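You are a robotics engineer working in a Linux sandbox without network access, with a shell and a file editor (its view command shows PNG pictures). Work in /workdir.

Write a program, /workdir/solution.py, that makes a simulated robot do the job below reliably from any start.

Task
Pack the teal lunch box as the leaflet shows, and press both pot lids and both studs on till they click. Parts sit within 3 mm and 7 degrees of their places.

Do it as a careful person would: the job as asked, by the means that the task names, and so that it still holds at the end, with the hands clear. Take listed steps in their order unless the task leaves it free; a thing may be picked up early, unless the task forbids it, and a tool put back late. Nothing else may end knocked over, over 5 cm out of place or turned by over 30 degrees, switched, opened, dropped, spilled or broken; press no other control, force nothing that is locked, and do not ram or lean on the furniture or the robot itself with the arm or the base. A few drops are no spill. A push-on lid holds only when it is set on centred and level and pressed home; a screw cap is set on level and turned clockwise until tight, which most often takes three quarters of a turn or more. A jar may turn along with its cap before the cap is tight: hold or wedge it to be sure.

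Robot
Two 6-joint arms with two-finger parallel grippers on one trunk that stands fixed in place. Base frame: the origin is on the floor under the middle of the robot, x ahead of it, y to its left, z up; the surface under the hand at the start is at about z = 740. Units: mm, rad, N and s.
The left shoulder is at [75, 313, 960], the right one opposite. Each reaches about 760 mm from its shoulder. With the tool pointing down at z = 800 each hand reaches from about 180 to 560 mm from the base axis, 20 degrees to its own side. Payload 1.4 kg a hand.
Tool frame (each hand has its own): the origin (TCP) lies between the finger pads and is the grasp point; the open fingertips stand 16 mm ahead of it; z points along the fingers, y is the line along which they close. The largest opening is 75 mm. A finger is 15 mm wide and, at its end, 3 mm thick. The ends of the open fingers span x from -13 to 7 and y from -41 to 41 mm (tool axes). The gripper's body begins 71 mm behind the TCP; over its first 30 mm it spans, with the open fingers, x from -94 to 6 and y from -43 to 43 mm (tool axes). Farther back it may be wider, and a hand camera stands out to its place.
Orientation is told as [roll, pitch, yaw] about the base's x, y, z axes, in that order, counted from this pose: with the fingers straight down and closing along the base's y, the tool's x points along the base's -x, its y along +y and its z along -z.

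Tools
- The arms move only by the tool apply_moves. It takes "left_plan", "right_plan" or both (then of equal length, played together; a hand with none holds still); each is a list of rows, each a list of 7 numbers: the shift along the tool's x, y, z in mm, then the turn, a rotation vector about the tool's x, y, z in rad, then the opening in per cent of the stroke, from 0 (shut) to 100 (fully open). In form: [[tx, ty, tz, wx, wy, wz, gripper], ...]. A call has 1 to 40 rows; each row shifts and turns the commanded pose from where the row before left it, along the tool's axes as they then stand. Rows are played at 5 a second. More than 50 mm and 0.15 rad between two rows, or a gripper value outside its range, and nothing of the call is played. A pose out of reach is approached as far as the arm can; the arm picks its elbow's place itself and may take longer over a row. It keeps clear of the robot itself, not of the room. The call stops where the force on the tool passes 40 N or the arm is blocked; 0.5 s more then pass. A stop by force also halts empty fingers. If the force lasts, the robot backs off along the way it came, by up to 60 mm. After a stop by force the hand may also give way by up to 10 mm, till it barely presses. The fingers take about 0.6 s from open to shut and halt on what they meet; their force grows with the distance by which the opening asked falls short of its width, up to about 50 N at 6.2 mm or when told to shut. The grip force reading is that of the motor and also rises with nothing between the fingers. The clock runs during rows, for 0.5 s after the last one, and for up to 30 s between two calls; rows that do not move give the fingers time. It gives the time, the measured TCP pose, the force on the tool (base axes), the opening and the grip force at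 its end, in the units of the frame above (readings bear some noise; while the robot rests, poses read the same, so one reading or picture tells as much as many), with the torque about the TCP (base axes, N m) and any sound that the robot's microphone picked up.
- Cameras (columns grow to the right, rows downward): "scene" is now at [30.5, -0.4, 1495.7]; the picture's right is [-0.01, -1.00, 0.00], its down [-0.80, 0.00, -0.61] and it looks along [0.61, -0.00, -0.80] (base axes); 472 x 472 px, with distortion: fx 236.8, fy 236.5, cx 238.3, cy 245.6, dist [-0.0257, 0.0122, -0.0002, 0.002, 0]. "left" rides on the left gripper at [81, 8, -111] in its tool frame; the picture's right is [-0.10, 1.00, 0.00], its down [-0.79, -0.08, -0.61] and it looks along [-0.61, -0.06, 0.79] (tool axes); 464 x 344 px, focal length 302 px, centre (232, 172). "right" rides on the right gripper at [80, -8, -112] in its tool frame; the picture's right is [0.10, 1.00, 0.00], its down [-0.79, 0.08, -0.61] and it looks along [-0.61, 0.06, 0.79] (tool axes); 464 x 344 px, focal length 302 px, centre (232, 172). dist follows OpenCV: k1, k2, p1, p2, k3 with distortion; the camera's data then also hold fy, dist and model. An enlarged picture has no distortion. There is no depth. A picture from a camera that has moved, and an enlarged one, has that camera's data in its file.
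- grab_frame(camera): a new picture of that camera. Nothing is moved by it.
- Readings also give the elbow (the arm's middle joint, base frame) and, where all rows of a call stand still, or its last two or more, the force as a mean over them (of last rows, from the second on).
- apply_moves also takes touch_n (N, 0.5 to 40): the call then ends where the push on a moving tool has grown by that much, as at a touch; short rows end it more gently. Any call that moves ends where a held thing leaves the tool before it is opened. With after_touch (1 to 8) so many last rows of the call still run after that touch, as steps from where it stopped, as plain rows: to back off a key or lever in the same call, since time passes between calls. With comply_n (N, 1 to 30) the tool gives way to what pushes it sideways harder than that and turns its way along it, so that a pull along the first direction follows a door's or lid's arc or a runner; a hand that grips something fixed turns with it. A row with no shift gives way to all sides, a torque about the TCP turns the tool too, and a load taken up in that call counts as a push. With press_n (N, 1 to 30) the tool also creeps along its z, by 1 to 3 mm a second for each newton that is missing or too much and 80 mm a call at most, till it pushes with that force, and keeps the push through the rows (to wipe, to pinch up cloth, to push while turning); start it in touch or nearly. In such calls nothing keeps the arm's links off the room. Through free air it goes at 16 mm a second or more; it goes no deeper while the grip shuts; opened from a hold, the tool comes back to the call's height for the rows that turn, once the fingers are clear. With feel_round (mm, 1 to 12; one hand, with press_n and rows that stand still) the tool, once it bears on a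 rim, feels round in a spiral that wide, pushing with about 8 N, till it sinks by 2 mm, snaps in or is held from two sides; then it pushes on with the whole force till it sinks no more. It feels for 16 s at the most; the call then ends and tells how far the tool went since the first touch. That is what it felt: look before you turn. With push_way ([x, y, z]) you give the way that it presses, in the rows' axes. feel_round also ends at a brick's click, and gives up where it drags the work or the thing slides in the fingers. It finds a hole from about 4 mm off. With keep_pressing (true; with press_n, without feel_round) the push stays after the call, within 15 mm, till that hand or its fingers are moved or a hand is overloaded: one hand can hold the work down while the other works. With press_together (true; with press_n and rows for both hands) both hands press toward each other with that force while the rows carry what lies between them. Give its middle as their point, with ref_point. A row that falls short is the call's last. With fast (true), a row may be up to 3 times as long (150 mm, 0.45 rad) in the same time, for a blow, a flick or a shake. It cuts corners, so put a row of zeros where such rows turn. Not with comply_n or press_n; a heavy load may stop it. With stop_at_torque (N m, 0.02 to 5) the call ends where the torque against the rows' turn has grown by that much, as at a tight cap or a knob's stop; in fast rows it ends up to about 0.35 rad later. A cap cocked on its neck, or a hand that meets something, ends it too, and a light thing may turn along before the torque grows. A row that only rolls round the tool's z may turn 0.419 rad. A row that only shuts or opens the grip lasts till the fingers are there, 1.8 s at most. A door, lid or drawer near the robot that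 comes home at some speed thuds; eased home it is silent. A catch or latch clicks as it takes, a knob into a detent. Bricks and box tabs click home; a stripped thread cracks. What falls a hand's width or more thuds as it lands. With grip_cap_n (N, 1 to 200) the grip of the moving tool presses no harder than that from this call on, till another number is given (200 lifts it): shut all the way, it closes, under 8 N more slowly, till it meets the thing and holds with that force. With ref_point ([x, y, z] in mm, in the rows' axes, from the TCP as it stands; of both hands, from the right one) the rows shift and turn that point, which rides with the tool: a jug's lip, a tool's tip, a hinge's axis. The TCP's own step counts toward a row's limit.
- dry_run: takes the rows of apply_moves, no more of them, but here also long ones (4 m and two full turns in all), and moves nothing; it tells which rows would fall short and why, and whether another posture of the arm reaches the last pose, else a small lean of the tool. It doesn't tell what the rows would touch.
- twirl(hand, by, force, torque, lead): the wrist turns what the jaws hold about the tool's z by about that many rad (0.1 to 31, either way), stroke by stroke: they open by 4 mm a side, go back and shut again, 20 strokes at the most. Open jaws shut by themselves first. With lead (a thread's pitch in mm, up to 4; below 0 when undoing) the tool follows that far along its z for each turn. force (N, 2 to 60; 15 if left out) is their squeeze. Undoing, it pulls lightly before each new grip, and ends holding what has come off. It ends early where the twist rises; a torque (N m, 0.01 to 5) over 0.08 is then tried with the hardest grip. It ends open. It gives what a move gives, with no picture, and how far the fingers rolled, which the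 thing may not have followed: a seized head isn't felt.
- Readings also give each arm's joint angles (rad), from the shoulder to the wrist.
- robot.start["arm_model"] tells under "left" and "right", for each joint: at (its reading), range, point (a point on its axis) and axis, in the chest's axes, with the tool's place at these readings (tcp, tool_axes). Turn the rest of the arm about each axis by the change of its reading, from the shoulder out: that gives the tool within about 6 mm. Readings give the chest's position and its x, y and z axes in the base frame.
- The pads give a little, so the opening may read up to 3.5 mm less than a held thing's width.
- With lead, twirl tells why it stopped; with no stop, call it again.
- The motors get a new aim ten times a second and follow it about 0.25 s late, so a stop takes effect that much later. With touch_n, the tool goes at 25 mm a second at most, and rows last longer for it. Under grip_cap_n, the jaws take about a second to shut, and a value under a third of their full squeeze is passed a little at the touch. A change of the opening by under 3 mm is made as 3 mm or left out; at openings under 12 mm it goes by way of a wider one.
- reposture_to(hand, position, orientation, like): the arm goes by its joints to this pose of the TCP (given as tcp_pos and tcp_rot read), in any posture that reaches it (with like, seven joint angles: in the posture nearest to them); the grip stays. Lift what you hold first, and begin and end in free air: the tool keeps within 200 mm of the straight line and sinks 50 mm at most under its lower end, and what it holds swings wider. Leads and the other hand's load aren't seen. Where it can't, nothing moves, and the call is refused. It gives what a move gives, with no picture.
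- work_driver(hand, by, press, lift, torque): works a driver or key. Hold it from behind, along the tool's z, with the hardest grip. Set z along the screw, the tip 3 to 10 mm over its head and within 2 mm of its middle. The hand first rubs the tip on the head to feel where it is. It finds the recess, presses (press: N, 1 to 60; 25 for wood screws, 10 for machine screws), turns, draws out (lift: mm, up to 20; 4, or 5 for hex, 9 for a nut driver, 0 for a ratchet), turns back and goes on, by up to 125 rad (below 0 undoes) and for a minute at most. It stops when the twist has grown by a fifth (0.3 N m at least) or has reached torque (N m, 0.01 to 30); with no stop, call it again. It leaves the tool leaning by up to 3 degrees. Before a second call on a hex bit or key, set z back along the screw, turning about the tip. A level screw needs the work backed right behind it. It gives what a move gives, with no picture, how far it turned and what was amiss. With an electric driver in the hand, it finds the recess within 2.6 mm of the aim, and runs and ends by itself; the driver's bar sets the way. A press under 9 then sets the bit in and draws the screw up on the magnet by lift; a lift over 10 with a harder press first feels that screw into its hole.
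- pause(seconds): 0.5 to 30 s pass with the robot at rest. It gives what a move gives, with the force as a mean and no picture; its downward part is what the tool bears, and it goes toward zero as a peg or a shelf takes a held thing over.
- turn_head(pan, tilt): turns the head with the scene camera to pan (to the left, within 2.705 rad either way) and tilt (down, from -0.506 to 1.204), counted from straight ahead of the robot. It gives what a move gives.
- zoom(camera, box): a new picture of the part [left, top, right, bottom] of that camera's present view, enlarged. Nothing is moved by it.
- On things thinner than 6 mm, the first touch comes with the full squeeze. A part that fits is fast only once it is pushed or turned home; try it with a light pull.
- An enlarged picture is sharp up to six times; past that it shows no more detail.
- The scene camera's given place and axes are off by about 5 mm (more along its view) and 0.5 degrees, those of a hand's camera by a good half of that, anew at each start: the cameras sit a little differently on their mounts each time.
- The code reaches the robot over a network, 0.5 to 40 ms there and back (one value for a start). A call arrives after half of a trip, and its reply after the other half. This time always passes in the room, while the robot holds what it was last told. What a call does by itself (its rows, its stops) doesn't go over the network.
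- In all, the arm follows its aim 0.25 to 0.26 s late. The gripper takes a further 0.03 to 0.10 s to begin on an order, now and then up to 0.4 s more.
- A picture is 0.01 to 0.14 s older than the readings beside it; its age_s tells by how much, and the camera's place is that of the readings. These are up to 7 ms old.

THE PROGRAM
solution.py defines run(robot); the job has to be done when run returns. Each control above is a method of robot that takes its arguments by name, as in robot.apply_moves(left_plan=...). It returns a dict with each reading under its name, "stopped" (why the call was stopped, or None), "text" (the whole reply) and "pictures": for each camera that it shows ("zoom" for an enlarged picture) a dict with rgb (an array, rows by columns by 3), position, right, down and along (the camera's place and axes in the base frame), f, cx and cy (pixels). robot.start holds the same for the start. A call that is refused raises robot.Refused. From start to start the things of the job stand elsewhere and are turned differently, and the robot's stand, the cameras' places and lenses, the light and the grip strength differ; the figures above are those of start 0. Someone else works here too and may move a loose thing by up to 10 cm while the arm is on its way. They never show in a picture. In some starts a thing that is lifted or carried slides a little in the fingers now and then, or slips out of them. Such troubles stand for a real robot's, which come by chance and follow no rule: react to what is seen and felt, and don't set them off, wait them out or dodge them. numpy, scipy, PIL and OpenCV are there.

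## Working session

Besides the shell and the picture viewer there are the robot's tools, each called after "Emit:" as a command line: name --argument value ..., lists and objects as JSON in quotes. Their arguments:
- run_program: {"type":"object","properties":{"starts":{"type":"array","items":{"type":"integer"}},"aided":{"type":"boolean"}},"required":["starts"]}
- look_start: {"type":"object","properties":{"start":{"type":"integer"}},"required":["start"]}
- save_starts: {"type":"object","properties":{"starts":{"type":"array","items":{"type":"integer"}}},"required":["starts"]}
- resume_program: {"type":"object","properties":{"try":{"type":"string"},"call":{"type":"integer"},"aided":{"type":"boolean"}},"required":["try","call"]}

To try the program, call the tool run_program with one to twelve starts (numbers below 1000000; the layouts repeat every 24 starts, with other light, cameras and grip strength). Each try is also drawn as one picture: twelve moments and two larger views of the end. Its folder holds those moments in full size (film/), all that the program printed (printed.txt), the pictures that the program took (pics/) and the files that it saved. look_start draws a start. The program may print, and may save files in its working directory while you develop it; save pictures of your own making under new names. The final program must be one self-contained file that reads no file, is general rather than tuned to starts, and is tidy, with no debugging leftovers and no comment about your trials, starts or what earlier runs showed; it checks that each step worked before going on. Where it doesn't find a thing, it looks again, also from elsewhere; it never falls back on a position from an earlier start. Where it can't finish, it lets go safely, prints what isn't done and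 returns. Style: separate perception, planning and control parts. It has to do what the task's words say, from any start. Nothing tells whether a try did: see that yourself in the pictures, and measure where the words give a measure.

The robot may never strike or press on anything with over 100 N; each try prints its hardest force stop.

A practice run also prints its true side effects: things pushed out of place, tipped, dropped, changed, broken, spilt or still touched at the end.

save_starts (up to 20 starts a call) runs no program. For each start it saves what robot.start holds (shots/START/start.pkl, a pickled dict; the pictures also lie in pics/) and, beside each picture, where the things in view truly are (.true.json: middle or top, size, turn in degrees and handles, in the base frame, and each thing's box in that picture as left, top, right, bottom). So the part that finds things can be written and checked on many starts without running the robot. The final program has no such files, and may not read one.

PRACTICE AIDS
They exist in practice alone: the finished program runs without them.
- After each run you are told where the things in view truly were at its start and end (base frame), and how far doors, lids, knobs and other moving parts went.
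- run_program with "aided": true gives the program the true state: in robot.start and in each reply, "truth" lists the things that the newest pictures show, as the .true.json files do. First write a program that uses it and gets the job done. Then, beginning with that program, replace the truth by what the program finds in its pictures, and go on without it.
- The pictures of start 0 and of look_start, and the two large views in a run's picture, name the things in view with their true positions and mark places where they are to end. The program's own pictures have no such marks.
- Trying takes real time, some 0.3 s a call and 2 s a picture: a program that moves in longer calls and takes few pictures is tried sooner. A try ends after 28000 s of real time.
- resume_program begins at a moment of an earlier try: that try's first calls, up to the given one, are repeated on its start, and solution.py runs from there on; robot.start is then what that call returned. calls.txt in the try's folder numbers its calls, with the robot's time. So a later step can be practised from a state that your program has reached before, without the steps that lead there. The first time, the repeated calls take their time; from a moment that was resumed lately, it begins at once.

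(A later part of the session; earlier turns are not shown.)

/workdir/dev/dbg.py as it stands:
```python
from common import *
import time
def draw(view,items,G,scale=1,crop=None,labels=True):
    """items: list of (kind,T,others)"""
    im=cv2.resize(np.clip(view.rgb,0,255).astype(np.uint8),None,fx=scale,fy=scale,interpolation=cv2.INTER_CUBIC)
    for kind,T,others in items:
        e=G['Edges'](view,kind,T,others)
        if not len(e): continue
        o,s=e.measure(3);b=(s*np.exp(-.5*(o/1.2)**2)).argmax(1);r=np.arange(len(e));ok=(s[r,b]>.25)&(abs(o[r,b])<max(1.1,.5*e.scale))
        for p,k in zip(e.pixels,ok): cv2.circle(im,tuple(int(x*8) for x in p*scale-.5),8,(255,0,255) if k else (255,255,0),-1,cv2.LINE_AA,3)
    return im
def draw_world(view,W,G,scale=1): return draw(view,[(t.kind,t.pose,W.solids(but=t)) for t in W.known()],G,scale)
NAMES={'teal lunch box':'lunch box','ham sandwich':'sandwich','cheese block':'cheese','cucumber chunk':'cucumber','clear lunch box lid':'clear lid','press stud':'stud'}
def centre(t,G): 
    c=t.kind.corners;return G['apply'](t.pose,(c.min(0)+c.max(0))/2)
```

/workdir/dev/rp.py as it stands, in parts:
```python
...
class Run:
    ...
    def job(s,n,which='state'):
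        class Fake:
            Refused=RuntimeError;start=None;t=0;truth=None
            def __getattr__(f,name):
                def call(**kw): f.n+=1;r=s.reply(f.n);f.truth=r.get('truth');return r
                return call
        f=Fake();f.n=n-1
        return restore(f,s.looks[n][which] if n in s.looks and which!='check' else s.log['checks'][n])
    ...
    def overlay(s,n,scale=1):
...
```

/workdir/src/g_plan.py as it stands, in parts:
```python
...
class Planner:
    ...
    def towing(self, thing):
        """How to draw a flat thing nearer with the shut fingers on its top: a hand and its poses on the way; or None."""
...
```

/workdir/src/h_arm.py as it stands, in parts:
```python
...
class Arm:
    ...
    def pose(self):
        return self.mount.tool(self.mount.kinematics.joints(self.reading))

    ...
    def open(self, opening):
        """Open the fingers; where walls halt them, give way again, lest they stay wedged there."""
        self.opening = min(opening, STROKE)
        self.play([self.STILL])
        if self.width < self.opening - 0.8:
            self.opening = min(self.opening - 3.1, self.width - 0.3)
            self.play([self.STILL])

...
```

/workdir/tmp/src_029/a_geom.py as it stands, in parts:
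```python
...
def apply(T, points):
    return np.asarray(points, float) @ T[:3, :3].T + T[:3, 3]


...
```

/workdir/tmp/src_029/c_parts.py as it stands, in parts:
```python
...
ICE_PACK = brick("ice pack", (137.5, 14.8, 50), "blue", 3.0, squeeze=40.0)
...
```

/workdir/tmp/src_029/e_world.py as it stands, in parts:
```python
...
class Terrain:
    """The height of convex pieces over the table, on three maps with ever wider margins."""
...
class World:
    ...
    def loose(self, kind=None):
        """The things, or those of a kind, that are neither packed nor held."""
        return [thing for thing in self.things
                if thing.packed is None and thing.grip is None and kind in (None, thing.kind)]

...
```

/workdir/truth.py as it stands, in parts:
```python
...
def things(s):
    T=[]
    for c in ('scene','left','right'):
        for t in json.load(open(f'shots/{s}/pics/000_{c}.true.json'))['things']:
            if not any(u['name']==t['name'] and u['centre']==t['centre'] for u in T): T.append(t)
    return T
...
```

```bash
cd /workdir; cat src/_head.py src/b_kin.py; cat dev/tail.py; cat build.py
```

```text
import contextlib
import itertools
from dataclasses import dataclass, field, replace
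from functools import cache, cached_property
from typing import NamedTuple

import cv2
import numpy as np
from scipy.linalg import block_diag
from scipy.ndimage import distance_transform_edt, gaussian_filter1d, grey_erosion, maximum_filter1d
from scipy.spatial import ConvexHull
from scipy.spatial.transform import Rotation


# ----------------------------------------------------------------------------------------------
# Arm kinematics
# ----------------------------------------------------------------------------------------------

HANDS = ("left", "right")
HOME = np.array([0.0, 0.45, 1.6, 0.8, 0.0, 0.0])  # a posture well inside all limits


class Kinematics:
    """Closed-form kinematics of one arm. Joints: azimuth, shoulder, elbow, wrist pitch, wrist swing, roll."""

    SHOULDER_OFFSET, UPPER_ARM, WRIST = 20.0, 264.0, 74.0
    FOREARM, FOREARM_BEND = np.hypot(245.0, 60.0), np.arctan2(60.0, 245.0)
    TOOL = np.array([44.0, 0.0, 166.3])  # the TCP, seen from where the last two axes cross
    MASSES = np.array([1.3, 1.0, 0.45, 0.4, 0.6])  # kg, from the upper arm to the gripper
    LOW = np.array([-2.58, -1.53, 0.04, -1.53, -1.53, -2.059])
    HIGH = np.array([2.58, 2.05, 3.05, 1.53, 1.53, 2.059])

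    def __init__(self, hand):
        self.base = np.array([60.0, 300.0 if hand == "left" else -300.0, 960.0])

    def chain(self, q):
        """Tool pose, and a point on and the direction of each joint's axis."""
        R = turn(EZ * q[0])
        shoulder = self.base + R[:, 0] * self.SHOULDER_OFFSET
        elbow = shoulder + R @ turn(EY * q[1])[:, 2] * self.UPPER_ARM
        wrist = elbow + R @ turn(EY * (q[1] + q[2] - self.FOREARM_BEND))[:, 2] * self.FOREARM
        link = R @ turn(EY * (q[1] + q[2] + q[3]))
        cross = wrist + link[:, 2] * self.WRIST
        tool = link @ turn(EX * q[4]) @ turn(EZ * q[5])
        points = np.array([self.base, shoulder, elbow, wrist, cross, cross])
        axes = np.array([EZ, R[:, 1], R[:, 1], R[:, 1], link[:, 0], tool[:, 2]])
        return pose(tool, cross + tool @ self.TOOL), points, axes

    def joints(self, T):
        """Joint angles for tool poses (..., 4, 4); the arm is nearly straight where they are too far."""
        R = T[..., :3, :3]
        cross = T[..., :3, 3] - R @ self.TOOL - self.base
        azimuth = np.arctan2(cross[..., 1], cross[..., 0])
        out = np.stack([np.cos(azimuth), np.sin(azimuth), 0 * azimuth], -1)
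        side = np.stack([-np.sin(azimuth), np.cos(azimuth), 0 * azimuth], -1)
        x, y, z = R[..., 0], R[..., 1], R[..., 2]
        pitch = np.arctan2((z * out).sum(-1), z[..., 2]) % (2 * np.pi)
        swing = -np.arcsin(np.clip((z * side).sum(-1), -1, 1))
        roll = np.arctan2((x * side).sum(-1), (y * side).sum(-1))
        r = (cross * out).sum(-1) - self.SHOULDER_OFFSET - self.WRIST * np.sin(pitch)
        h = cross[..., 2] - self.WRIST * np.cos(pitch)
        span = np.hypot(r, h)
        a, b = self.UPPER_ARM, self.FOREARM
        bend = np.arccos(np.clip((span ** 2 - a * a - b * b) / (2 * a * b), -1, 0.985))
        shoulder = np.arctan2(r, h) - np.arctan2(b * np.sin(bend), a + b * np.cos(bend))
        elbow = bend + self.FOREARM_BEND
        return np.stack([azimuth, shoulder, elbow, pitch - shoulder - elbow, swing, roll], -1)

    def ease(self, q):
        """Above 0 for joint angles that the arm can take; 1 or more where it is well inside all its limits."""
        room = np.minimum(q - self.LOW, self.HIGH - q).min(-1)
        return np.minimum((q[..., 2] - self.FOREARM_BEND - 0.35) / 0.4, (room - 0.08) / 0.2)

    def torques(self, q):
        """What the arm's weight puts on each joint (N m)."""
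        T, points, axes = self.chain(q)
        middles = np.array([*(points[1:4] + points[2:5]) / 2, points[4] + 10 * T[:3, 2], apply(T, (-40, 0, -95))])
        moments = np.cross(middles - points[:, None], -9.81e-3 * self.MASSES[:, None] * EZ)
        return np.sum(np.sum(moments * axes[:, None], axis=2) * np.triu(np.ones((6, 5)), -1), axis=1)


# ---- development only ----
import pickle, time, base64, traceback, re, zlib
np.set_printoptions(precision=1, suppress=True, linewidth=200)
TRACE, CALLS, LOOKS, CHECKS = [], [], {}, {}
JOB = None
SLIP, SLIPS = [None], {}
def say(*a): TRACE.append(' '.join(map(str, a)))
def short(t):
    same = [u for u in JOB.world.things if u.kind.name == t.kind.name]
    return ''.join(w[:3] for w in t.kind.name.split()) + (str(same.index(t)) if len(same) > 1 else '')
class Spy:
    def __init__(s, robot, n=0): s.robot, s.n, s.start, s.Refused, s.t, s.truth = robot, n, robot.start, robot.Refused, 0, None
    def __getattr__(s, name):
        def call(**kw):
            r = None
            if name == 'apply_moves' and SLIP[0] is not None:
                h = 'left' if 'left_plan' in kw else 'right'; arm = JOB.arms[h]; rows = kw[h + '_plan']
                if arm.load is not None and rows[0][6] == 0:
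                    if SLIP[0] < len(rows):
                        k = SLIP[0]; SLIP[0] = None; wide = min(100, (arm.load.width + 7) / .75)
                        s.robot.apply_moves(**{h + '_plan': rows[:k] + [x[:6] + [wide] for x in rows[k:k + 3]]})
                        r = s.robot.apply_moves(**{h + '_plan': [[0] * 7] * 2}); r['stopped'] = 'TEST: the held thing left the tool'
                    else: SLIP[0] -= len(rows)
            r = r or getattr(s.robot, name)(**kw); s.n += 1
            d = {k: v for k, v in r.items() if k != 'pictures'}
            d.update(call=name, kw=kw, n=s.n, pictures={c: {k: v for k, v in p.items() if k != 'rgb'} for c, p in r.get('pictures', {}).items()})
            if r.get('pictures'): s.truth = r.get('truth')
            CALLS.append(d); s.t = r.get('time', s.t)
            if name == 'apply_moves':
                h = 'left' if 'left_plan' in kw else 'right'; o = {k: v for k, v in kw.items() if not k.endswith('_plan') and k != 'push_way'}
                extra = [l for l in r['text'].split('\n') if l.strip() and not re.match(r'(time|left|right|chest|head pan|.*stops so far)', l) and l != r['stopped']]
                if o or extra or r['stopped']: say(f'   #{s.n} {r["time"]}s', o, 'w', r[h + '_gripper_width'], 'g', r[h + '_grasp_force'], 'F', r[h + '_ft_force'], 'STOP ' + r['stopped'] if r['stopped'] else '', ' | '.join(extra)[:420])
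            return r
        return call
def snapshot(j):
    T = j.world.things
    return pickle.loads(pickle.dumps(dict(things=[{k: v for k, v in vars(t).items() if k != 'kind'} for t in T],
        mounts={h: {k: v for k, v in vars(a.mount).items() if k != 'kinematics'} for h, a in j.arms.items()},
        arms={h: {**{k: v for k, v in vars(a).items() if k not in ('robot', 'mount', 'load')}, 'load': None if a.load is None else T.index(a.load)} for h, a in j.arms.items()},
        over=None if j.eyes.overview is None else (j.eyes.overview.rgb.shape, j.eyes.overview.focal, j.eyes.overview.centre, j.eyes.overview.pose), leeway=list(j.leeway.values()),
        unclear=[T.index(t) for t in j.eyes.unclear], head=vars(j.eyes.head), tints=j.eyes.tints, done={LEAFLET.index(s): T.index(t) for s, t in j.done.items() if t in T},
        start={**{k: v for k, v in j.robot.start.items() if k.endswith(('_tcp_pos', '_tcp_rot', '_width'))}, 'pictures': {c: {k: v for k, v in p.items() if k != 'rgb'} for c, p in j.robot.start['pictures'].items()}})))
def restore(robot, S):
    global JOB
    S = pickle.loads(pickle.dumps(S)); robot.start = {**S['start'], 'left_ft_force': [0, 0, 0], 'right_ft_force': [0, 0, 0]}; JOB = j = Job(robot); T = j.world.things
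    for t, d in zip(T, S['things']): vars(t).update(d)
    for h, a in j.arms.items():
        vars(a.mount).update(S['mounts'][h]); vars(a).update(S['arms'][h]); a.load = None if a.load is None else T[a.load]
    vars(j.eyes.head).update(S['head']); j.eyes.tints = S['tints']; j.done = {LEAFLET[s]: T[t] for s, t in S['done'].items()}
    if S.get('over'): j.eyes.overview = View(np.zeros(S['over'][0], np.uint8), *S['over'][1:])
    j.leeway.update(zip(LEAFLET, S.get('leeway', [])))
    for t, d in zip(T, S['things']):
        if 'handled' not in d: t.handled = t.spot is not None
    j.eyes.unclear = {T[k] for k in S.get('unclear', [])}; j.world.assemble()
    return j
def wrap(cls, name):
    def deco(f):
        old = getattr(cls, name); setattr(cls, name, lambda self, *a, **k: f(old, self, *a, **k))
    return deco
def deg(d): return np.r_[d[:3], np.degrees(d[3:])]
@wrap(World, 'follow')
def _(old, w, view, mount, things):
    before = {t: t.pose for t in things}; c = mount.camera(mount.state); fits = old(w, view, mount, things)
    TRACE[-1] += ' cam%.1f/%.1f ' % gap(view.pose, c) + ' '.join(f'{short(t)}:{f.quality * 100:.0f}' + (f'n{f.count}' if f.quality < .5 else '') + ('d%.0f' % gap(t.pose, before[t])[0] if gap(t.pose, before[t])[0] > 1.5 else '') for t, f in fits.items() if f.count >= 10)
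    return fits
@wrap(Eyes, 'follow_load')
def _(old, e, view, tool, thing, w):
    g = thing.grip; FITS.clear(); r = old(e, view, tool, thing, w); TRACE[-1] += f' held[{r} {"/".join(FITS)} {deg(difference(thing.grip, g))}]'; return r
FITS = []; _best = best_fit
def best_fit(*a): f = _best(*a); FITS.append('%.0f' % (f.quality * 100)); return f
@wrap(Eyes, 'look')
def _(old, e, arm, *a, **k):
    n = e.robot.n + 1; LOOKS[n] = dict(state=snapshot(JOB), hand=arm.hand, k={x: getattr(y, 'hand', y) for x, y in k.items()}); say(f'  look#{n} {arm.hand[0]}'); t = time.process_time(); i = len(TRACE) - 1
    r = old(e, arm, *a, **k); LOOKS[n]['after'] = snapshot(JOB)
    if time.process_time() - t > 1: TRACE[i] += ' (%.1fs)' % (time.process_time() - t)
    if arm.load is not None: TRACE[i] += error(arm.load, arm.pose @ arm.load.grip)
    return r
NAMES = {'teal lunch box': 'lunch box', 'ham sandwich': 'sandwich', 'cheese block': 'cheese', 'cucumber chunk': 'cucumber', 'clear lunch box lid': 'clear lid', 'press stud': 'stud'}
BOXTRUE = [None]
def middle(t, T): c = (BOX if t is JOB.world.box else t.kind).corners; return apply(T, (c.min(0) + c.max(0)) / 2)
def error(t, T):
    """estimate minus truth, both from the box's middle, in the base's axes"""
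    truth = getattr(JOB.robot, 'truth', None)
    if not isinstance(truth, list) or T is None or JOB.world.box.pose is None: return ''
    box = [u for u in truth if u['name'] == 'teal lunch box']; BOXTRUE[0] = box[0] if box else BOXTRUE[0]
    same = [u for u in truth if NAMES.get(u['name'], u['name']) == t.kind.name]
    if not same or BOXTRUE[0] is None: return ''
    rel = middle(t, T) - middle(JOB.world.box, JOB.world.box.pose); u = min(same, key=lambda u: np.linalg.norm(rel - np.array(u['centre']) + BOXTRUE[0]['centre']))
    return f' ERR{rel - np.array(u["centre"]) + BOXTRUE[0]["centre"]} tilt {slant(T):.0f}/{u["tilt"]}'
@wrap(Eyes, 'inspect')
def _(old, e, thing):
    n = e.robot.n + 1; LOOKS[n] = dict(state=snapshot(JOB), hand='scene', thing=e.world.things.index(thing)); say(f'  inspect#{n}'); r = old(e, thing); TRACE[-1] += error(thing, thing.pose); return r
@wrap(Job, 'review')
def _(old, j):
    say('== review'); r = old(j)
    for t in j.world.known():
        if t.kind.soft: s = min((s for s in LEAFLET if s.kind is t.kind), key=lambda s: gap(j.goal(s), t.pose)[0]); TRACE[-1] += f' | {short(t)} {(inverse(j.goal(s)) @ t.pose)[:2, 3]}'
    return r
@wrap(Eyes, 'survey')
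def _(old, e):
    n = e.robot.n + 1; LOOKS[n] = dict(state=snapshot(JOB), hand='scene'); say(f'  survey#{n}'); t = time.process_time(); r = old(e); LOOKS[n]['after'] = snapshot(JOB)
    say('   lost:', [short(t) for t in e.world.lost()], '%.1fs' % (time.process_time() - t)); return r
@wrap(Search, 'find')
def _(old, w, things):
    lost = [t for t in things if t.pose is None]; old(w, things)
    if 0 < len(lost) < 4: say('   search', [(short(t), None if t.pose is None else t.pose[:3, 3].round()) for t in lost])
@wrap(Job, 'carry')
def _(old, j, seat):
    SLIP[0] = SLIPS.pop(LEAFLET.index(seat), None); CHECKS[j.robot.n] = snapshot(j); say(f'== {LEAFLET.index(seat)} {seat} @{j.robot.n} t={j.robot.t}'); save(); return old(j, seat)
@wrap(Job, 'take')
def _(old, j, arm, thing, leg):
    say(f'  take {short(thing)} {arm.hand} at {thing.pose[:3, 3].round()} w{leg.width:.0f} lean{np.degrees(np.arccos(-(thing.pose @ leg.grasp)[2, 2])):.0f} skew{leg.skew}/{leg.swing} cost{leg.cost:.1f}', '' if leg.direct else 'VIA')
    return old(j, arm, thing, leg)
@wrap(Job, 'put_in')
def _(old, j, arm, seat, turned):
    thing = arm.load; r = old(j, arm, seat, turned)
    if r and thing.pose is not None: G = thing.kind.likest(j.goal(seat), thing.pose); B = inverse(j.world.box.pose); say('  sits', j.sits(thing, seat), deg(difference(B @ thing.pose, B @ G)))
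    return r
@wrap(Job, 'recover')
def _(old, j):
    loads = [a.load for a in j.arms.values() if a.load is not None]; old(j)
    for t in loads:
        true = [(u['centre'], u['tilt']) for u in (j.robot.truth or []) if NAMES.get(u['name'], u['name']) == t.kind.name]
        say('  RECOVERED', short(t), 'held' if t.grip is not None else None if t.pose is None else f'{t.pose[:3, 3].round()} {slant(t.pose):.0f}{error(t, t.pose)}', true if t.pose is None else '')
@wrap(Eyes, 'reconsider')
def _(old, e, t):
    r = old(e, t)
    if r: say('  RECONSIDERED', short(t), t.pose[2, :3].round(1), error(t, t.pose))
    return r
@wrap(Job, 'scout')
def _(old, j, things):
    if any(t.pose is None for t in things): say('  SCOUT', [short(t) for t in things if t.pose is None])
    return old(j, things)
@wrap(Trouble, '__init__')
def _(old, t, *a): say('  TROUBLE', *a); old(t, *a)
@wrap(Arm, 'settle')
def _(old, a, T, tol, **k):
    n = a.robot.n; r = old(a, T, tol, **k)
    if a.robot.n - n > 2 or a.miss(T) > tol: say(f'   settle x{a.robot.n - n} miss {a.miss(T):.1f}/{tol}')
    return r
@wrap(Arm, 'press')
def _(old, a, T):
    say('   press'); a.watch = T; r = old(a, T); a.watch = None; TRACE[-1] += f' -> {r}'; return r
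@wrap(Arm, 'insert')
def _(old, a, T, *p):
    n = len(CALLS); say('   insert'); a.watch = T; r = old(a, T, *p); a.watch = None; TRACE[-1] += f' -> {r}'; return r
@wrap(Job, 'place')
def _(old, j, a, target):
    say('   place'); i = len(TRACE) - 1; r = old(j, a, target)
    say(f'   -> {r} lag', a.lag(target()).mean(0)); return r
@wrap(Arm, 'lower')
def _(old, a, *p):
    r = old(a, *p); TRACE[-1] += '' if r else ' X'; return r
@wrap(Planner, 'change_of_grip')
def _(old, p, *a):
    r = old(p, *a); say('  stopover', None if r[0] is None else r[0][:3, 3].round(), '' if r[1] is None else f'HANDOVER w{r[1].width:.0f} cost{r[1].cost:.1f}'); return r
@wrap(Arm, 'move')
def _(old, a, *p, **k):
    r = old(a, *p, **k); T = getattr(a, 'watch', None)
    if T is not None:
        P = a.lowest(T).mean(0); d = apply(a.pose, P) - apply(T, P)
        TRACE[-1] += ' %.0f>%.1f(%.1f,%.1f)F%.0f' % (a.height(T) + (a.aim - a.reading)[2, 3], a.height(T), d[0], d[1], r[a.hand + '_ft_force'][2])
    return r
def save():
    open('trace.txt', 'w').write('\n'.join(TRACE) + '\n'); pickle.dump(dict(calls=CALLS, looks=LOOKS, checks=CHECKS), open('log.pkl', 'wb'))
@wrap(Job, 'prepare')
def _(old, j):
    r = old(j)
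    if r and EXTRA == 1:
        arm = j.use('left'); T = shift(680, j.world.box.pose[1, 3] + 25, 905) @ spin(EY, -66) @ pose(DOWN); j.travel(arm, T); arm.move([T]); j.robot.grab_frame(camera='left')
        for v in (20, 70, 120):
            for u in (90, 160, 230, 300): j.robot.zoom(camera='left', box=[u, v, u + 78, v + 58])
    return r
def run(robot):
    global JOB
    spy = Spy(robot, RESUME[0] if RESUME else 0)
    if DROPS:
        rng = np.random.default_rng(int(abs(robot.start['pictures']['scene']['position'][0]) * 1000)); seats = [k for k in (ONLY or range(16)) if k < UPTO]
        SLIPS.update({int(k): int(rng.integers(3, 19)) for k in rng.permutation(seats)[:DROPS]}); say('drops', SLIPS)
    try:
        if RESUME: job = restore(spy, pickle.loads(zlib.decompress(base64.b64decode(RESUME[1]))))
        else: JOB = job = Job(spy)
        if EXTRA == 2: job.eyes.face_table(); job.clear(); LOOKS[spy.n + 1] = dict(state=snapshot(JOB), hand='scene'); job.eyes.enlarged(block((140, 780), (-620, 720), (TABLE, TABLE + 50)), 3.75); return
        if RESUME: job.prepare = lambda: True
        unpack = job.world.unpack; job.world.unpack = lambda t: unpack(t) if t in job.world.things else None
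        if UPTO < 14 or ONLY or RESUME and len(job.done) > 13: job.review = lambda: True
        job.done.update({s: Thing(s.kind) for k, s in enumerate(LEAFLET) if s not in job.done and (k >= UPTO or ONLY and k not in ONLY)})
        old = job.persist; job.ATTEMPTS = 9; failed = []
        def persist(step, *a):
            if a and a[0] in failed: job.done[a[0]] = Thing(a[0].kind, packed=a[0].pose)
            r = old(step, *a)
            if not r and a and len(failed) < 3: say('GIVE UP', a[0]); failed.append(a[0]); print('GAVE UP', a[0]); old(job.retire); job.done[a[0]] = Thing(a[0].kind, packed=a[0].pose); return True
            return r
        job.persist = persist
        if not job.do(): say('END NOT DONE'); print('Not done:', [str(s) for s in LEAFLET if s not in job.done])
    except Exception as e:
        say('END', traceback.format_exc()[-900:]); print('Not done:', repr(e))
    finally:
        say('time', spy.t, 'cpu', round(time.process_time())); save()
"""build.py [final] [upto=N] [resume=RUN:CALL]"""
import sys,glob,pickle,base64,zlib
A=dict((a.split('=')+[1])[:2] for a in sys.argv[1:])
s=''.join(open(f).read().strip('\n')+'\n\n\n' for f in ['src/_head.py']+sorted(glob.glob('src/[a-z]_*.py'))).strip('\n')+'\n'
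if 'final' not in A:
    R=None
    if 'resume' in A:
        run,n=A['resume'].split(':');S=pickle.load(open(f'runs/{run}/log.pkl','rb'))['checks'][int(n)]
        R=(int(n),base64.b64encode(zlib.compress(pickle.dumps(S))).decode())
    s+=open('dev/tail.py').read()+f'DROPS={A.get("drops",0)}\nEXTRA={A.get("extra",0)}\nUPTO={A.get("upto",99)}\nONLY=[{A.get("only","")}]\nRESUME={R!r}\n'
open('solution.py','w').write(s);compile(s,'solution.py','exec');print(len(s.split('\n')),'lines')
```

```bash
cd /workdir; sed -n 1,200p src/e_world.py
```

```text
# ----------------------------------------------------------------------------------------------
# Perception: where the things and the cameras are
# ----------------------------------------------------------------------------------------------

def spread_of(shifts, turns):
    """A covariance of nudges from deviations in mm and degrees, each one number or three."""
    return np.diag(np.r_[np.ones(3) * shifts, np.ones(3) * np.radians(turns)] ** 2)


def lever(arm):
    """How a nudge about one point moves a pose that lies at arm from it."""
    A = np.eye(6)
    A[:3, 3:] = np.cross(arm, np.eye(3))
    return A


def slant(T):
    """By how many degrees a pose is off having one of its axes upright."""
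    return np.degrees(np.arccos(min(np.abs(T[2, :3]).max(), 1.0)))


def levelled(T):
    """T turned the least so that one of its axes is upright."""
    axis = T[:3, np.abs(T[2, :3]).argmax()]
    return pose(turn_onto(axis * np.sign(axis[2]), EZ) @ T[:3, :3], T[:3, 3])


LYING_FLAT = spread_of((5, 5, 0.05), (0.03, 0.03, 8))  # the box and the boards tell where the table's top is
LET_GO = spread_of((1.5, 1.5, 0.4), (0.6, 0.6, 2.5))
LYING_LEVEL = spread_of((5, 5, 0.3), (0.3, 0.3, 8))
LYING_ANYHOW = spread_of((5, 5, 3), 10)
LEANING = spread_of((5, 5, 1), (2.5, 2.5, 8))
OFFERED = spread_of(4, 2)
SEATED = spread_of((2, 2, 0.4), (3, 3, 2))
NEARLY_SEATED = spread_of((3, 3, 0.7), 3)
PERCHED = spread_of(6, 12)
JOGGED = spread_of((1, 1, 0.005), (0.003, 0.003, 0.7))  # what may happen to a thing between two looks


class Mount:
    """What is known of the errors in a camera's given place: their mean and their covariance."""

    def __init__(self, spread, state=np.zeros(6)):
        self.state, self.spread = self.untaught = state, spread
        self.given = np.eye(4)

    def forget(self):
        self.state, self.spread = self.untaught

    def camera(self, state):
        return nudged(self.given, state)

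    def jacobian(self, state):
        here = self.camera(state)
        return np.array([difference(self.camera(state + 1e-5 * e), here) / 1e-5 for e in np.eye(len(state))]).T


class ArmMount(Mount):
    """How an arm's true pose differs from its readings.

    The state has six numbers each for the joints' zeros, their give under load, the place of the arm's base,
    and a remainder at the tool that changes from place to place.
    """

    REMAINDER = spread_of(0.8, 0.25)

    def __init__(self, hand, eye):
        zeros, give = np.array([0.02, 0.02, 0.03, 0.06, 0.06, 0.06]), np.array([1e-4, 0.001, 0.003, 0.01, 0.015, 1e-4])
        super().__init__(block_diag(np.diag(zeros ** 2), np.diag(give ** 2), spread_of(10, 0.4), self.REMAINDER),
                         np.r_[0, 0.01, -0.03, 0, 0, 0, 0, 0, 0.008, 0.013, 0.048, np.zeros(13)])
        self.kinematics, self.eye, self.q = Kinematics(hand), eye, np.zeros(6)  # eye: the camera's pose on the tool
        self.eye_spread = spread_of(3.0, 0.3)

    def errors(self, state, q):
        return state[:6] + state[6:12] * self.kinematics.torques(q)

    def frame(self, state):
        return nudged(pose(p=self.kinematics.base), state[12:18]) @ pose(p=-self.kinematics.base)

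    def tool(self, q, state=None):
        """The tool's true pose when the joints read q."""
        state = self.state if state is None else state
        return nudged(self.frame(state) @ self.kinematics.chain(q + self.errors(state, q))[0], state[18:])

    def joints(self, T):
        """What the joints read when the tool is truly at T."""
        q = self.kinematics.joints(inverse(self.frame(self.state)) @ nudged(T, -self.state[18:]))
        return q - self.errors(self.state, q - self.errors(self.state, q))

    def reading(self, T):
        """The pose that the robot reports when the tool is truly at T, or as near to it as the joints allow."""
        return self.kinematics.chain(self.joints(T).clip(Kinematics.LOW + 0.02, Kinematics.HIGH - 0.02))[0]

    def ease(self, poses):
        q = self.kinematics.joints(inverse(self.frame(self.state)) @ poses)
        return np.minimum(self.kinematics.ease(q - self.errors(self.state, HOME)), self.kinematics.ease(q) + 0.4)

    def camera(self, state):
        return self.tool(self.q, state) @ self.eye

    def jacobian(self, state):
        T, points, axes = self.kinematics.chain(self.q + self.errors(state, self.q))
        eye = apply(T, self.eye[:3, 3])
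        joints = np.c_[np.cross(axes, eye - points), axes].T
        return np.hstack([joints, joints * self.kinematics.torques(self.q),
                          lever(eye - self.kinematics.base), lever(eye - T[:3, 3])])

    def arrive(self, q):
        """Take a new posture; the farther it is from the last, the less of the remainder holds."""
        distance, angle = gap(self.tool(q), self.tool(self.q))
        kept = np.exp(-(distance / 150) ** 2 - (angle / 30) ** 2 - 0.005)
        fade = np.r_[np.ones(18), np.full(6, kept)]
        self.q, self.state, self.spread = q, self.state * fade, self.spread * np.outer(fade, fade)
        self.spread[18:, 18:] += (1 - kept ** 2) * self.REMAINDER


@dataclass(eq=False)
class Thing:
    kind: Kind
    pose: np.ndarray = None  # None while its place is not known
    spread: np.ndarray = None  # of its pose; while it is held, of its grip about the pads
    packed: np.ndarray = None  # its pose in the box, once it counts as a part of that
    grip: np.ndarray = None  # its pose in the tool, while it is held
    width: float = 0.0  # between the fingers
    handled: bool = False
    clicked: bool = False  # heard to snap home
    spot: np.ndarray = None  # on the table, where it was lost

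    def __str__(self):
        return self.kind.name

    @property
    def rests(self):
        return self.kind.rests if self.kind.topples or self.handled else self.kind.rests[:1]

    @property
    def may_tip(self):
        """Whether it may be carried or put down otherwise than upright."""
        return self.kind.topples or self.pose[2, 2] < 0.5

    def lose(self, near):
        self.spot, self.pose, self.grip = np.r_[near[:2, 3], TABLE + 15], None, None


class Guess(NamedTuple):
    pose: np.ndarray
    spread: np.ndarray
    credit: float = 0.0  # how much worse it may fit than a pose that nothing speaks for
    holder: Thing = None  # what it would sit in


class Terrain:
    """The height of convex pieces over the table, on three maps with ever wider margins."""

    MARGINS, CORNER, SHAPE = (0, 3, 8), np.float32([-60, -850]), (1000, 1700)
    TILTS = np.radians([(a, b, 0) for a in range(-30, 31, 3) for b in range(-30, 31, 3)])

    def __init__(self, pieces=()):
        self.maps = np.full((len(self.MARGINS), *self.SHAPE), TABLE, np.float32)
        for corners in sorted(pieces, key=lambda piece: piece[:, 2].max()):
            hull, top = cv2.convexHull(np.int32((corners[:, :2] - self.CORNER)[:, ::-1] * 8)), corners[:, 2].max()
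            for heights, margin in zip(self.maps, self.MARGINS):
                cv2.fillConvexPoly(heights, hull, float(top), shift=3)
                cv2.polylines(heights, [hull], True, float(top), max(2 * margin - 1, 1), shift=3)

    def clearance(self, points, maps=(-1,)):
        """How far each set of points is above each of those maps."""
        rows, columns = (np.clip(np.int32(points[..., k] - self.CORNER[k] + 0.5), 0, self.SHAPE[k] - 1) for k in (0, 1))
        cells = rows * self.SHAPE[1] + columns
        return [(points[..., 2] - self.maps[k].take(cells)).min(axis=-1) for k in maps]

    def leaning(self, kind, T):
        """The pose in which a thing rests if it hangs over an edge there; T as it is, where there is none."""
        turns = Rotation.from_rotvec(self.TILTS).as_matrix() @ T[:3, :3]
        clearance, = self.clearance(np.float32(T[:3, 3] + kind.skin @ turns.transpose(0, 2, 1)), (0,))
        best = (clearance + 9 * np.linalg.norm(self.TILTS, axis=1)).argmax()
        return pose(turns[best], T[:3, 3] - clearance[best] * EZ)

    def perches(self, kind, T, eye):
        """The poses on the line of sight in which a thing just rests on what is under it, the nearest to T first."""
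        points, steps = apply(T, kind.skin), np.arange(-130.0, 110)[:, None] * unit(T[:3, 3] - eye)
        points[:, :2] -= 3 * unit(points[:, :2] - T[:2, 3])  # it may stand close by a wall
        above = self.clearance(np.float32(points + steps[:, None]), (0,))[0] > 0
        return [shift(*step) @ T for step in sorted(steps[1:][above[:-1] & ~above[1:]], key=np.linalg.norm)] or [T]


@dataclass(eq=False)
class Sighting:
    thing: Thing
    fit: Fit
    camera: np.ndarray  # the camera's pose that the fit took for granted


def reconcile(mount, sightings):
    """The mount's state and spread, and the pose and spread of each sighted thing, that agree best."""
    state, stiffness = mount.state, np.linalg.inv(mount.spread)
    priors = [s.thing.spread + JOGGED for s in sightings]
    for last in (False, False, True):
        camera, J = mount.camera(state), mount.jacobian(state)
        normal, slope, terms = stiffness.copy(), stiffness @ (state - mount.state), []
```

```bash
cd /workdir; cat dev/rp.py | head -60; ls runs/029_start18 | head -30; ls shots/18 shots/20; python3 - <<'E'
import json,glob
for s in (18,20):
    f=glob.glob(f'shots/{s}/pics/*scene*.true.json')[0]
    d=json.load(open(f))
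    d=d if isinstance(d,list) else d.get('things',d)
    for u in d: print(s,u['name'],u['centre'],u.get('size'),u.get('turn'),u.get('tilt'))
E
```

```text
"""replay tools: rp.py RUN n n ... [redo] -> overlay of looks in tmp/a.png"""
from dbg import *
load_src(*[os.path.basename(f)[:-3] for f in sorted(glob.glob('/workdir/src/[a-z]_*.py'))],g=globals())
exec(open('/workdir/dev/tail.py').read())
class Run:
    def __init__(s,name):
        s.dir='/workdir/runs/'+name;s.log=pickle.load(open(s.dir+'/log.pkl','rb'));s.calls={c['n']:c for c in s.log['calls']};s.looks=s.log['looks']
        s.files=sorted(f for f in glob.glob(s.dir+'/pics/*.png') if not os.path.basename(f).startswith('000'));s.files.sort(key=lambda f:int(os.path.basename(f).split('_')[0]))
        ns=[n for n,c in s.calls.items() if c['pictures']];s.file=dict(zip(ns,s.files[-len(ns):]))
    def reply(s,n):
        c=dict(s.calls[n]);c['pictures']={k:{**p,'rgb':cv2.imread(s.file[n])[:,:,::-1].copy()} for k,p in c['pictures'].items()};return c
    def job(s,n,which='state'):
        class Fake:
            Refused=RuntimeError;start=None;t=0;truth=None
            def __getattr__(f,name):
                def call(**kw): f.n+=1;r=s.reply(f.n);f.truth=r.get('truth');return r
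                return call
        f=Fake();f.n=n-1
        return restore(f,s.looks[n][which] if n in s.looks and which!='check' else s.log['checks'][n])
    def redo(s,n):
        j=s.job(n);h=s.looks[n]['hand']
        if 'thing' in s.looks[n]: j.eyes.inspect(j.world.things[s.looks[n]['thing']]);v=j.eyes.last
        elif h=='scene':
            got=[];old=j.eyes.enlarged;j.eyes.enlarged=lambda *a: got.append(old(*a)) or got[-1];j.eyes.survey();v=got[0]
        else: j.eyes.look(j.arms[h],**{x:j.arms.get(y,y) for x,y in s.looks[n]['k'].items()});v=j.eyes.last
        return j,v
    def overlay(s,n,scale=1):
        j,v=s.redo(n);h=s.looks[n]['hand'];W=j.world;items=[(t.kind,t.pose,W.solids(but=t)) for t in W.known()]
        im=draw(v,items,globals(),scale)
        if h!='scene':
            a=j.arms[h];tool=v.pose@inverse(a.mount.eye)
            if a.load is not None or s.looks[n]['k'].get('gauge'):
                v2=View(im.astype(np.float32) if scale==1 else cv2.resize(im,None,fx=1/scale,fy=1/scale,interpolation=cv2.INTER_AREA).astype(np.float32),v.focal,v.centre,v.pose);v2.rgb=v.rgb
                if a.load is not None: v2.in_the_way=v.in_the_way[:-len(a.load.kind.solids)];it=(a.load.kind,tool@a.load.grip,W.solids())
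                else: it=(FINGERTIPS,tool,[])
                i2=draw(v2,[it],globals(),scale);base=draw(v2,[],globals(),scale);m=(i2!=base).any(2);im[m]=i2[m]
        return im
if __name__=='__main__':
    R=Run(sys.argv[1]);ns=[int(a) for a in sys.argv[2:] if a.isdigit()];o=dict(a.split('=') for a in sys.argv[2:] if '=' in a)
    show([R.reply(n)['pictures'].popitem()[1]['rgb'] if 'raw' in sys.argv else R.overlay(n,int(o.get('s',1))) for n in ns],cols=int(o.get('c',3)),labels=ns)
    if 'v' in sys.argv: print('\n'.join(TRACE))
calls.txt
film
film.png
log.pkl
pics
printed.txt
solution.py
trace.txt
shots/18:
pics
start.pkl

shots/20:
pics
start.pkl
18 teal lunch box [490.0, 12.0, 765.0] [270.0, 146.0, 50.0] None 0
18 ice pack [702.0, 410.0, 750.0] [138.0, 15.0, 50.0] None 84
18 divider [560.0, 220.0, 775.0] [61.0, 3.0, 50.0] None 3
18 divider [595.0, 218.0, 775.0] [61.0, 3.0, 50.0] None 3
18 divider [630.0, 215.0, 775.0] [61.0, 3.0, 50.0] None 3
18 ham sandwich [480.0, 443.0, 773.0] [52.0, 52.0, 46.0] None 0
18 ham sandwich [403.0, 228.0, 769.0] [52.0, 52.0, 46.0] None 10
18 cheese block [705.0, 50.0, 762.0] [48.0, 32.0, 44.0] None 0
18 flapjack [472.0, 219.0, 771.0] [48.0, 32.0, 43.0] None 0
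18 cucumber chunk [557.0, 371.0, 772.0] [35.0, 35.0, 44.0] None 0
18 red pot [359.0, 409.0, 761.0] [52.0, 52.0, 42.0] None 0
18 yellow pot [562.0, 298.0, 771.0] [52.0, 52.0, 42.0] None 0
18 clear lunch box lid [566.0, -303.0, 778.0] [268.0, 146.0, 56.0] None 0
18 red pot lid [452.0, -188.0, 756.0] [58.0, 58.0, 12.0] None 0
18 yellow pot lid [311.0, -206.0, 746.0] [58.0, 58.0, 12.0] None 0
18 press stud [370.0, -378.0, 750.0] [21.0, 21.0, 20.0] None 0
20 teal lunch box [515.0, 62.0, 765.0] [270.0, 146.0, 50.0] None 0
20 ice pack [693.0, 426.0, 747.0] [138.0, 15.0, 50.0] None 90
20 divider [561.0, 265.0, 775.0] [61.0, 3.0, 50.0] None 3
20 divider [596.0, 267.0, 775.0] [61.0, 3.0, 50.0] None 3
20 divider [631.0, 269.0, 775.0] [61.0, 3.0, 50.0] None 3
20 ham sandwich [394.0, 300.0, 768.0] [52.0, 52.0, 46.0] None 12
20 ham sandwich [290.0, 134.0, 763.0] [52.0, 52.0, 46.0] None 0
20 cheese block [323.0, 517.0, 762.0] [48.0, 32.0, 44.0] None 0
20 flapjack [474.0, 252.0, 771.0] [48.0, 32.0, 43.0] None 0
20 cucumber chunk [305.0, 311.0, 762.0] [35.0, 35.0, 44.0] None 0
20 red pot [476.0, 513.0, 771.0] [52.0, 52.0, 42.0] None 0
20 yellow pot [552.0, 343.0, 771.0] [52.0, 52.0, 42.0] None 0
20 clear lunch box lid [566.0, -253.0, 778.0] [268.0, 146.0, 56.0] None 0
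20 red pot lid [452.0, -138.0, 756.0] [58.0, 58.0, 12.0] None 0
20 yellow pot lid [298.0, -281.0, 746.0] [58.0, 58.0, 12.0] None 0
20 press stud [376.0, -65.0, 750.0] [21.0, 21.0, 20.0] None 0
```

```bash
cd /workdir/dev; export OMP_NUM_THREADS=1; ls ../runs/029_start18/film | head -20; cat > t5.py <<'E'
from rp import *
R=Run('029_start18')
n=[n for n in sorted(R.looks) if R.looks[n]['hand']=='scene' and 'thing' not in R.looks[n]]
print(n)
k=[a for a in n if a>120][0]
im=R.overlay(k,1);print(im.shape)
cv2.imwrite('/workdir/tmp/a.png',im[:,:,::-1])
j=R.job(126,'check')
for t in j.world.things: print(t,None if t.pose is None else t.pose[:3,3].round(),None if t.pose is None else t.pose[:3,0].round(2))
E
python3 t5.py
```

```text
00_0s.png
01_53s.png
02_81s.png
03_104s.png
04_135s.png
05_168s.png
06_219s.png
07_271s.png
08_340s.png
09_421s.png
10_522s.png
11_630s.png
[5, 27, 129, 139, 149, 159, 169, 179, 189, 199, 268, 278, 288, 298, 308, 318, 328, 338]
(587, 1669, 3)
lunch box [493.   9. 740.] [ 0.1 -1.   0. ]
food board [560. 332. 740.] [-0.1 -1.  -0. ]
lid board [ 533. -306.  740.] [0. 1. 0.]
clear lid [ 568. -307.  800.] [0. 1. 0.]
ice pack [706. 406. 752.] [0.1 1.  0. ]
divider [470.  -2. 769.] [ 0.1 -1.  -0. ]
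divider [518.   3. 769.] [ 0.1 -1.   0. ]
divider [487.  83. 769.] [ 0.1 -1.   0. ]
red pot [362. 406. 761.] [ 1. -0. -0.]
yellow pot [568. 297. 771.] [1.  0.1 0. ]
red pot lid [ 454. -191.  756.] [ 1. -0. -0.]
yellow pot lid [ 313. -208.  746.] [ 1. -0.  0.]
flapjack [476. 216. 771.] [0.1 1.  0. ]
cucumber [562. 369. 772.] [1.  0.1 0. ]
sandwich [406. 226. 771.] [0.8 0.5 0.2]
sandwich [485. 442. 773.] [-0.1  1.  -0. ]
cheese [710.  46. 762.] [1.  0.1 0. ]
stud [ 473. -485.  750.] [ 1.  -0.1  0. ]
stud [ 371. -380.  750.] [1. 0. 0.]
```

View /workdir/tmp/a.png

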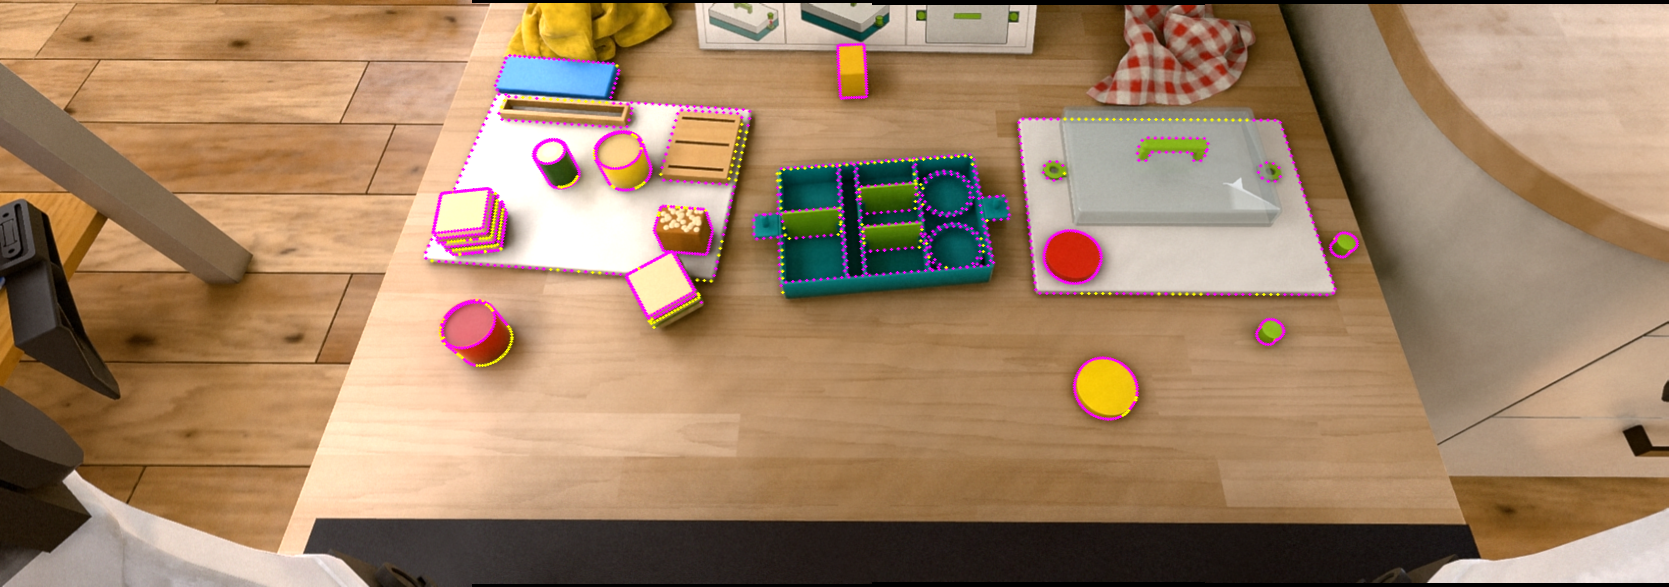

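```bash
cd /workdir/dev; export OMP_NUM_THREADS=1; cat > t5.py <<'E'
from rp import *
R=Run('029_start18')
j=R.job(126,'check');t=j.world.loose(ICE_PACK)[0]
print(t.pose.round(2))
old=descent
def descent(*a):
    p=old(*a);print('path',[tuple((c*4+Terrain.CORNER).astype(int).tolist()) for c in p[::4]]);return p
w=j.planner.towing(t)
for k in (1,):
    b=j.world.things[k]
    for s,_ in b.kind.solids: c=apply(b.pose,s.corners);print(c.min(0),c.max(0))
E
python3 t5.py; sed -n 200,330p ../src/e_world.py
```

```text
[[  0.1  -0.1   1.  705.9]
 [  1.   -0.   -0.1 406.4]
 [  0.    1.    0.1 752.2]
 [  0.    0.    0.    1. ]]
[432.1 167.7 739.9] [688.7 496.6 750. ]
[549.8 174.4 750. ] [648.9 256.6 762.8]
[633.4 307.2 750. ] [674.9 458.7 760.5]
        normal, slope, terms = stiffness.copy(), stiffness @ (state - mount.state), []
        for s, prior in zip(sightings, priors):
            seen = camera @ inverse(s.camera) @ s.fit.pose
            ray = seen[:3, 3] - camera[:3, 3]
            slack = prior + spread_of(0.15, 0.15) + np.outer(*[np.r_[0.003 * ray, 0, 0, 0]] * 2)
            gain = np.linalg.inv(np.eye(6) + s.fit.information @ slack)
            B, W = lever(ray) @ J, gain @ s.fit.information
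            force = W @ difference(seen, s.thing.pose) + gain @ s.fit.pull
            normal, slope = normal + B.T @ W @ B, slope + B.T @ force
            terms.append((B, W, force, slack))
        spread = np.linalg.inv(normal)
        step = -spread @ slope
        state, places = state + step, []
        for k, (B, W, force, slack) in enumerate(terms):
            prior, force = priors[k], force + W @ B @ step
            carried = prior @ W @ B
            places.append((nudged(sightings[k].thing.pose, prior @ force),
                           prior - prior @ W @ prior + carried @ spread @ carried.T))
            if force @ slack @ force > 30 and not last:  # too far off to be an error of measurement: it has moved
                priors[k] = prior + LYING_FLAT
    return state, spread, places


class World:
    """All things of the job, and the means to find them in a picture and to follow them."""

    COUNTS = ((BOX, 1), (FOOD_BOARD, 1), (LID_BOARD, 1), (CLEAR_LID, 1), (ICE_PACK, 1), (DIVIDER, 3),
              (RED_POT, 1), (YELLOW_POT, 1), (RED_LID, 1), (YELLOW_LID, 1), (FLAPJACK, 1), (CUCUMBER, 1),
              (SANDWICH, 2), (CHEESE, 1), (STUD, 2))

    def __init__(self):
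        self.things = [Thing(kind) for kind, count in self.COUNTS for _ in range(count)]
        self.box, self.boards, self.fixtures = self.things[0], self.things[1:3], self.things[:3]

    def loose(self, kind=None):
        """The things, or those of a kind, that are neither packed nor held."""
        return [thing for thing in self.things
                if thing.packed is None and thing.grip is None and kind in (None, thing.kind)]

    def known(self, but=None):
        return [thing for thing in self.loose() if thing.pose is not None and thing is not but]

    def lost(self):
        return [thing for thing in self.loose() if thing.pose is None]

    def forget(self):
        for thing in self.things:
            thing.pose = None

    def pack(self, thing):
        """From now on the thing is seen and avoided as a part of the box."""
        thing.packed = inverse(self.box.pose) @ thing.pose
        self.assemble()

    def unpack(self, thing):
        thing.pose, thing.spread, thing.packed = self.box.pose @ thing.packed, LET_GO, None
        self.assemble()

    def assemble(self):
        self.box.kind = BOX.joined([(thing.kind, thing.packed) for thing in self.things if thing.packed is not None])

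    def solids(self, but=None):
        return [item for thing in self.known(but) for item in placed_solids(thing.kind, thing.pose)]

    def terrain(self, but=None, more=()):
        return Terrain([*(apply(T, solid.corners) for T, solid, _ in self.solids(but)), *more])

    @property
    def middle(self):
        """The point of the table that lies midway between the boards, as far as that is known."""
        places = [thing.pose[:2, 3] + offset for thing, offset in zip(self.fixtures, ((25, 0), (0, -315), (0, 315)))
                  if thing.pose is not None]
        return np.r_[np.median(places, axis=0) if places else (510, 50), 0]

    def ground(self, point, margin=0.0):
        """The height of the table, the board or the box's floor at a point."""
        for thing, height in ((self.box, FLOOR), *((board, BOARD) for board in self.boards)):
            if thing.pose is not None:
                if (np.abs(apply(inverse(thing.pose), point)[:2]) < np.array(thing.kind.size[:2]) / 2 + margin).all():
                    return TABLE + height
        return TABLE

    def follow(self, view, mount, things):
        """Refine the things' places and the camera's from a picture. Gives the fit of each thing."""
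        sightings, fits, state, spread = [], {}, mount.state, mount.spread
        for thing in things:
            view.pose = mount.camera(state)
            A = lever(thing.pose[:3, 3] - view.eye) @ mount.jacobian(state)
            doubt = thing.spread + 4 * JOGGED + A @ spread @ A.T
            tries = int(np.clip(np.sqrt(np.trace(doubt[:3, :3])) - 3, 2, 40))
            others = self.solids(but=thing)
            fit = best_fit(view, thing.kind, thing.pose, doubt, others, tries)
            if fit.count > 50 and fit.quality < 0.6 and thing not in self.boards:
                pushed = best_fit(view, thing.kind, thing.pose, doubt + LYING_FLAT, others, 6)
                if pushed.sound and pushed.support > fit.support + 0.12 * fit.count:
                    fit, thing.spread = pushed, thing.spread + LYING_FLAT
            fits[thing] = fit
            if fit.sound:
                sightings.append(Sighting(thing, fit, view.pose))
                state, spread, places = reconcile(mount, sightings)
        if sightings:
            mount.state, mount.spread = state, spread
            for sighting, place in zip(sightings, places):
                sighting.thing.pose, sighting.thing.spread = place
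        view.pose = mount.camera(state)
        return fits

    def on_table(self, points, margin=0.0):
        half = 680 if self.box.pose is None else 600
        return (np.abs(points[..., 0] - 440) < 310 + margin) & (np.abs(points[..., 1] - self.middle[1]) < half + margin)

    def overlaps(self, kind, T, but=()):
        """Whether a thing in that pose would be well inside another."""
        middle = kind.corners.mean(axis=0)
        core = apply(T, middle + np.vstack([share * (kind.corners - middle) for share in (0, 0.4, 0.75)]))
        return any(solid.distance(apply(inverse(other.pose), core)).min() < -1.0
                   for other in self.known() if other not in but for solid, _ in other.kind.solids)

    def free_seats(self, kind):
        """Guesses for a thing in the places that are made for it."""
        found = [Guess(board.pose @ seat, SEATED, 0.25, board) for board in self.boards if board.pose is not None
                 for meant, seat in board.kind.seats if meant is kind]
        packed = [thing.packed for thing in self.things if thing.packed is not None and thing.kind is kind]
        return found + [Guess(self.box.pose @ seat.place, NEARLY_SEATED, -0.1, self.box) for seat in LEAFLET
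                        if seat.kind is kind and self.box.pose is not None
                        and all(gap(T, seat.place)[0] > 15 for T in packed)]


class Search:
    """Looks all over one picture for lost things."""
```

```bash
cd /workdir/dev; export OMP_NUM_THREADS=1; cat > t5.py <<'E'
import rp
from rp import *
R=Run('029_start18')
j=R.job(126,'check');t=j.world.loose(ICE_PACK)[0]
old=rp.descent
def descent(*a):
    p=old(*a);print('path',[tuple((c*4+Terrain.CORNER).astype(int).tolist()) for c in p[::4]]);return p
rp.descent=descent
w=j.planner.towing(t)
print(len(w[1]),w[1][0].round(2))
E
python3 t5.py; grep -n "PALM\|^CAMERA\|^WRIST\|^FINGER\|^PINCH" ../src/c_parts.py; grep -n -A8 "^FINGER = " ../src/c_parts.py
```

```text
path [(704, 358), (712, 342), (712, 326), (712, 310)]
6 [[  0.2  -0.8   0.5 699. ]
 [ -1.   -0.2   0.  352.9]
 [  0.1  -0.5  -0.9 768.7]
 [  0.    0.    0.    1. ]]
254:FINGER = np.array([(16, -3.5, 5.35, 0.2, 2.05), (14.5, -4.1, 6.15, -0.35, 2.65), (11, -5.4, 4.95, -0.9, 4.05),
258:PALM = block((-94, 7), both(128), (-135, -52))
259:CAMERA = np.vstack([rectangle((0, x), both(44), z) for x, z in ((84, -94), (104, -120), (104, -135))])
260:WRIST = cylinder(45, (-215, -135), centre=(-44, 0), count=12)
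278:FINGERTIPS = make_fingertips()
254:FINGER = np.array([(16, -3.5, 5.35, 0.2, 2.05), (14.5, -4.1, 6.15, -0.35, 2.65), (11, -5.4, 4.95, -0.9, 4.05),
255-                   (6, -10.4, 4.9, -0.75, 5.0), (0, -16.5, 4.9, -0.55, 6.05), (-8, -24.2, 5.2, 0.0, 7.15),
256-                   (-14, -29.4, 5.9, 0.3, 8.35), (-22, -35.9, 6.1, 0.7, 11.6), (-32, -44, 6.1, 1.1, 15.7),
257-                   (-42, -52.2, 5.75, 1.55, 20.4), (-50, -58.8, 4.55, 1.9, 24.4)])
258-PALM = block((-94, 7), both(128), (-135, -52))
259-CAMERA = np.vstack([rectangle((0, x), both(44), z) for x, z in ((84, -94), (104, -120), (104, -135))])
260-WRIST = cylinder(45, (-215, -135), centre=(-44, 0), count=12)
261-STROKE = 75.0
262-
```

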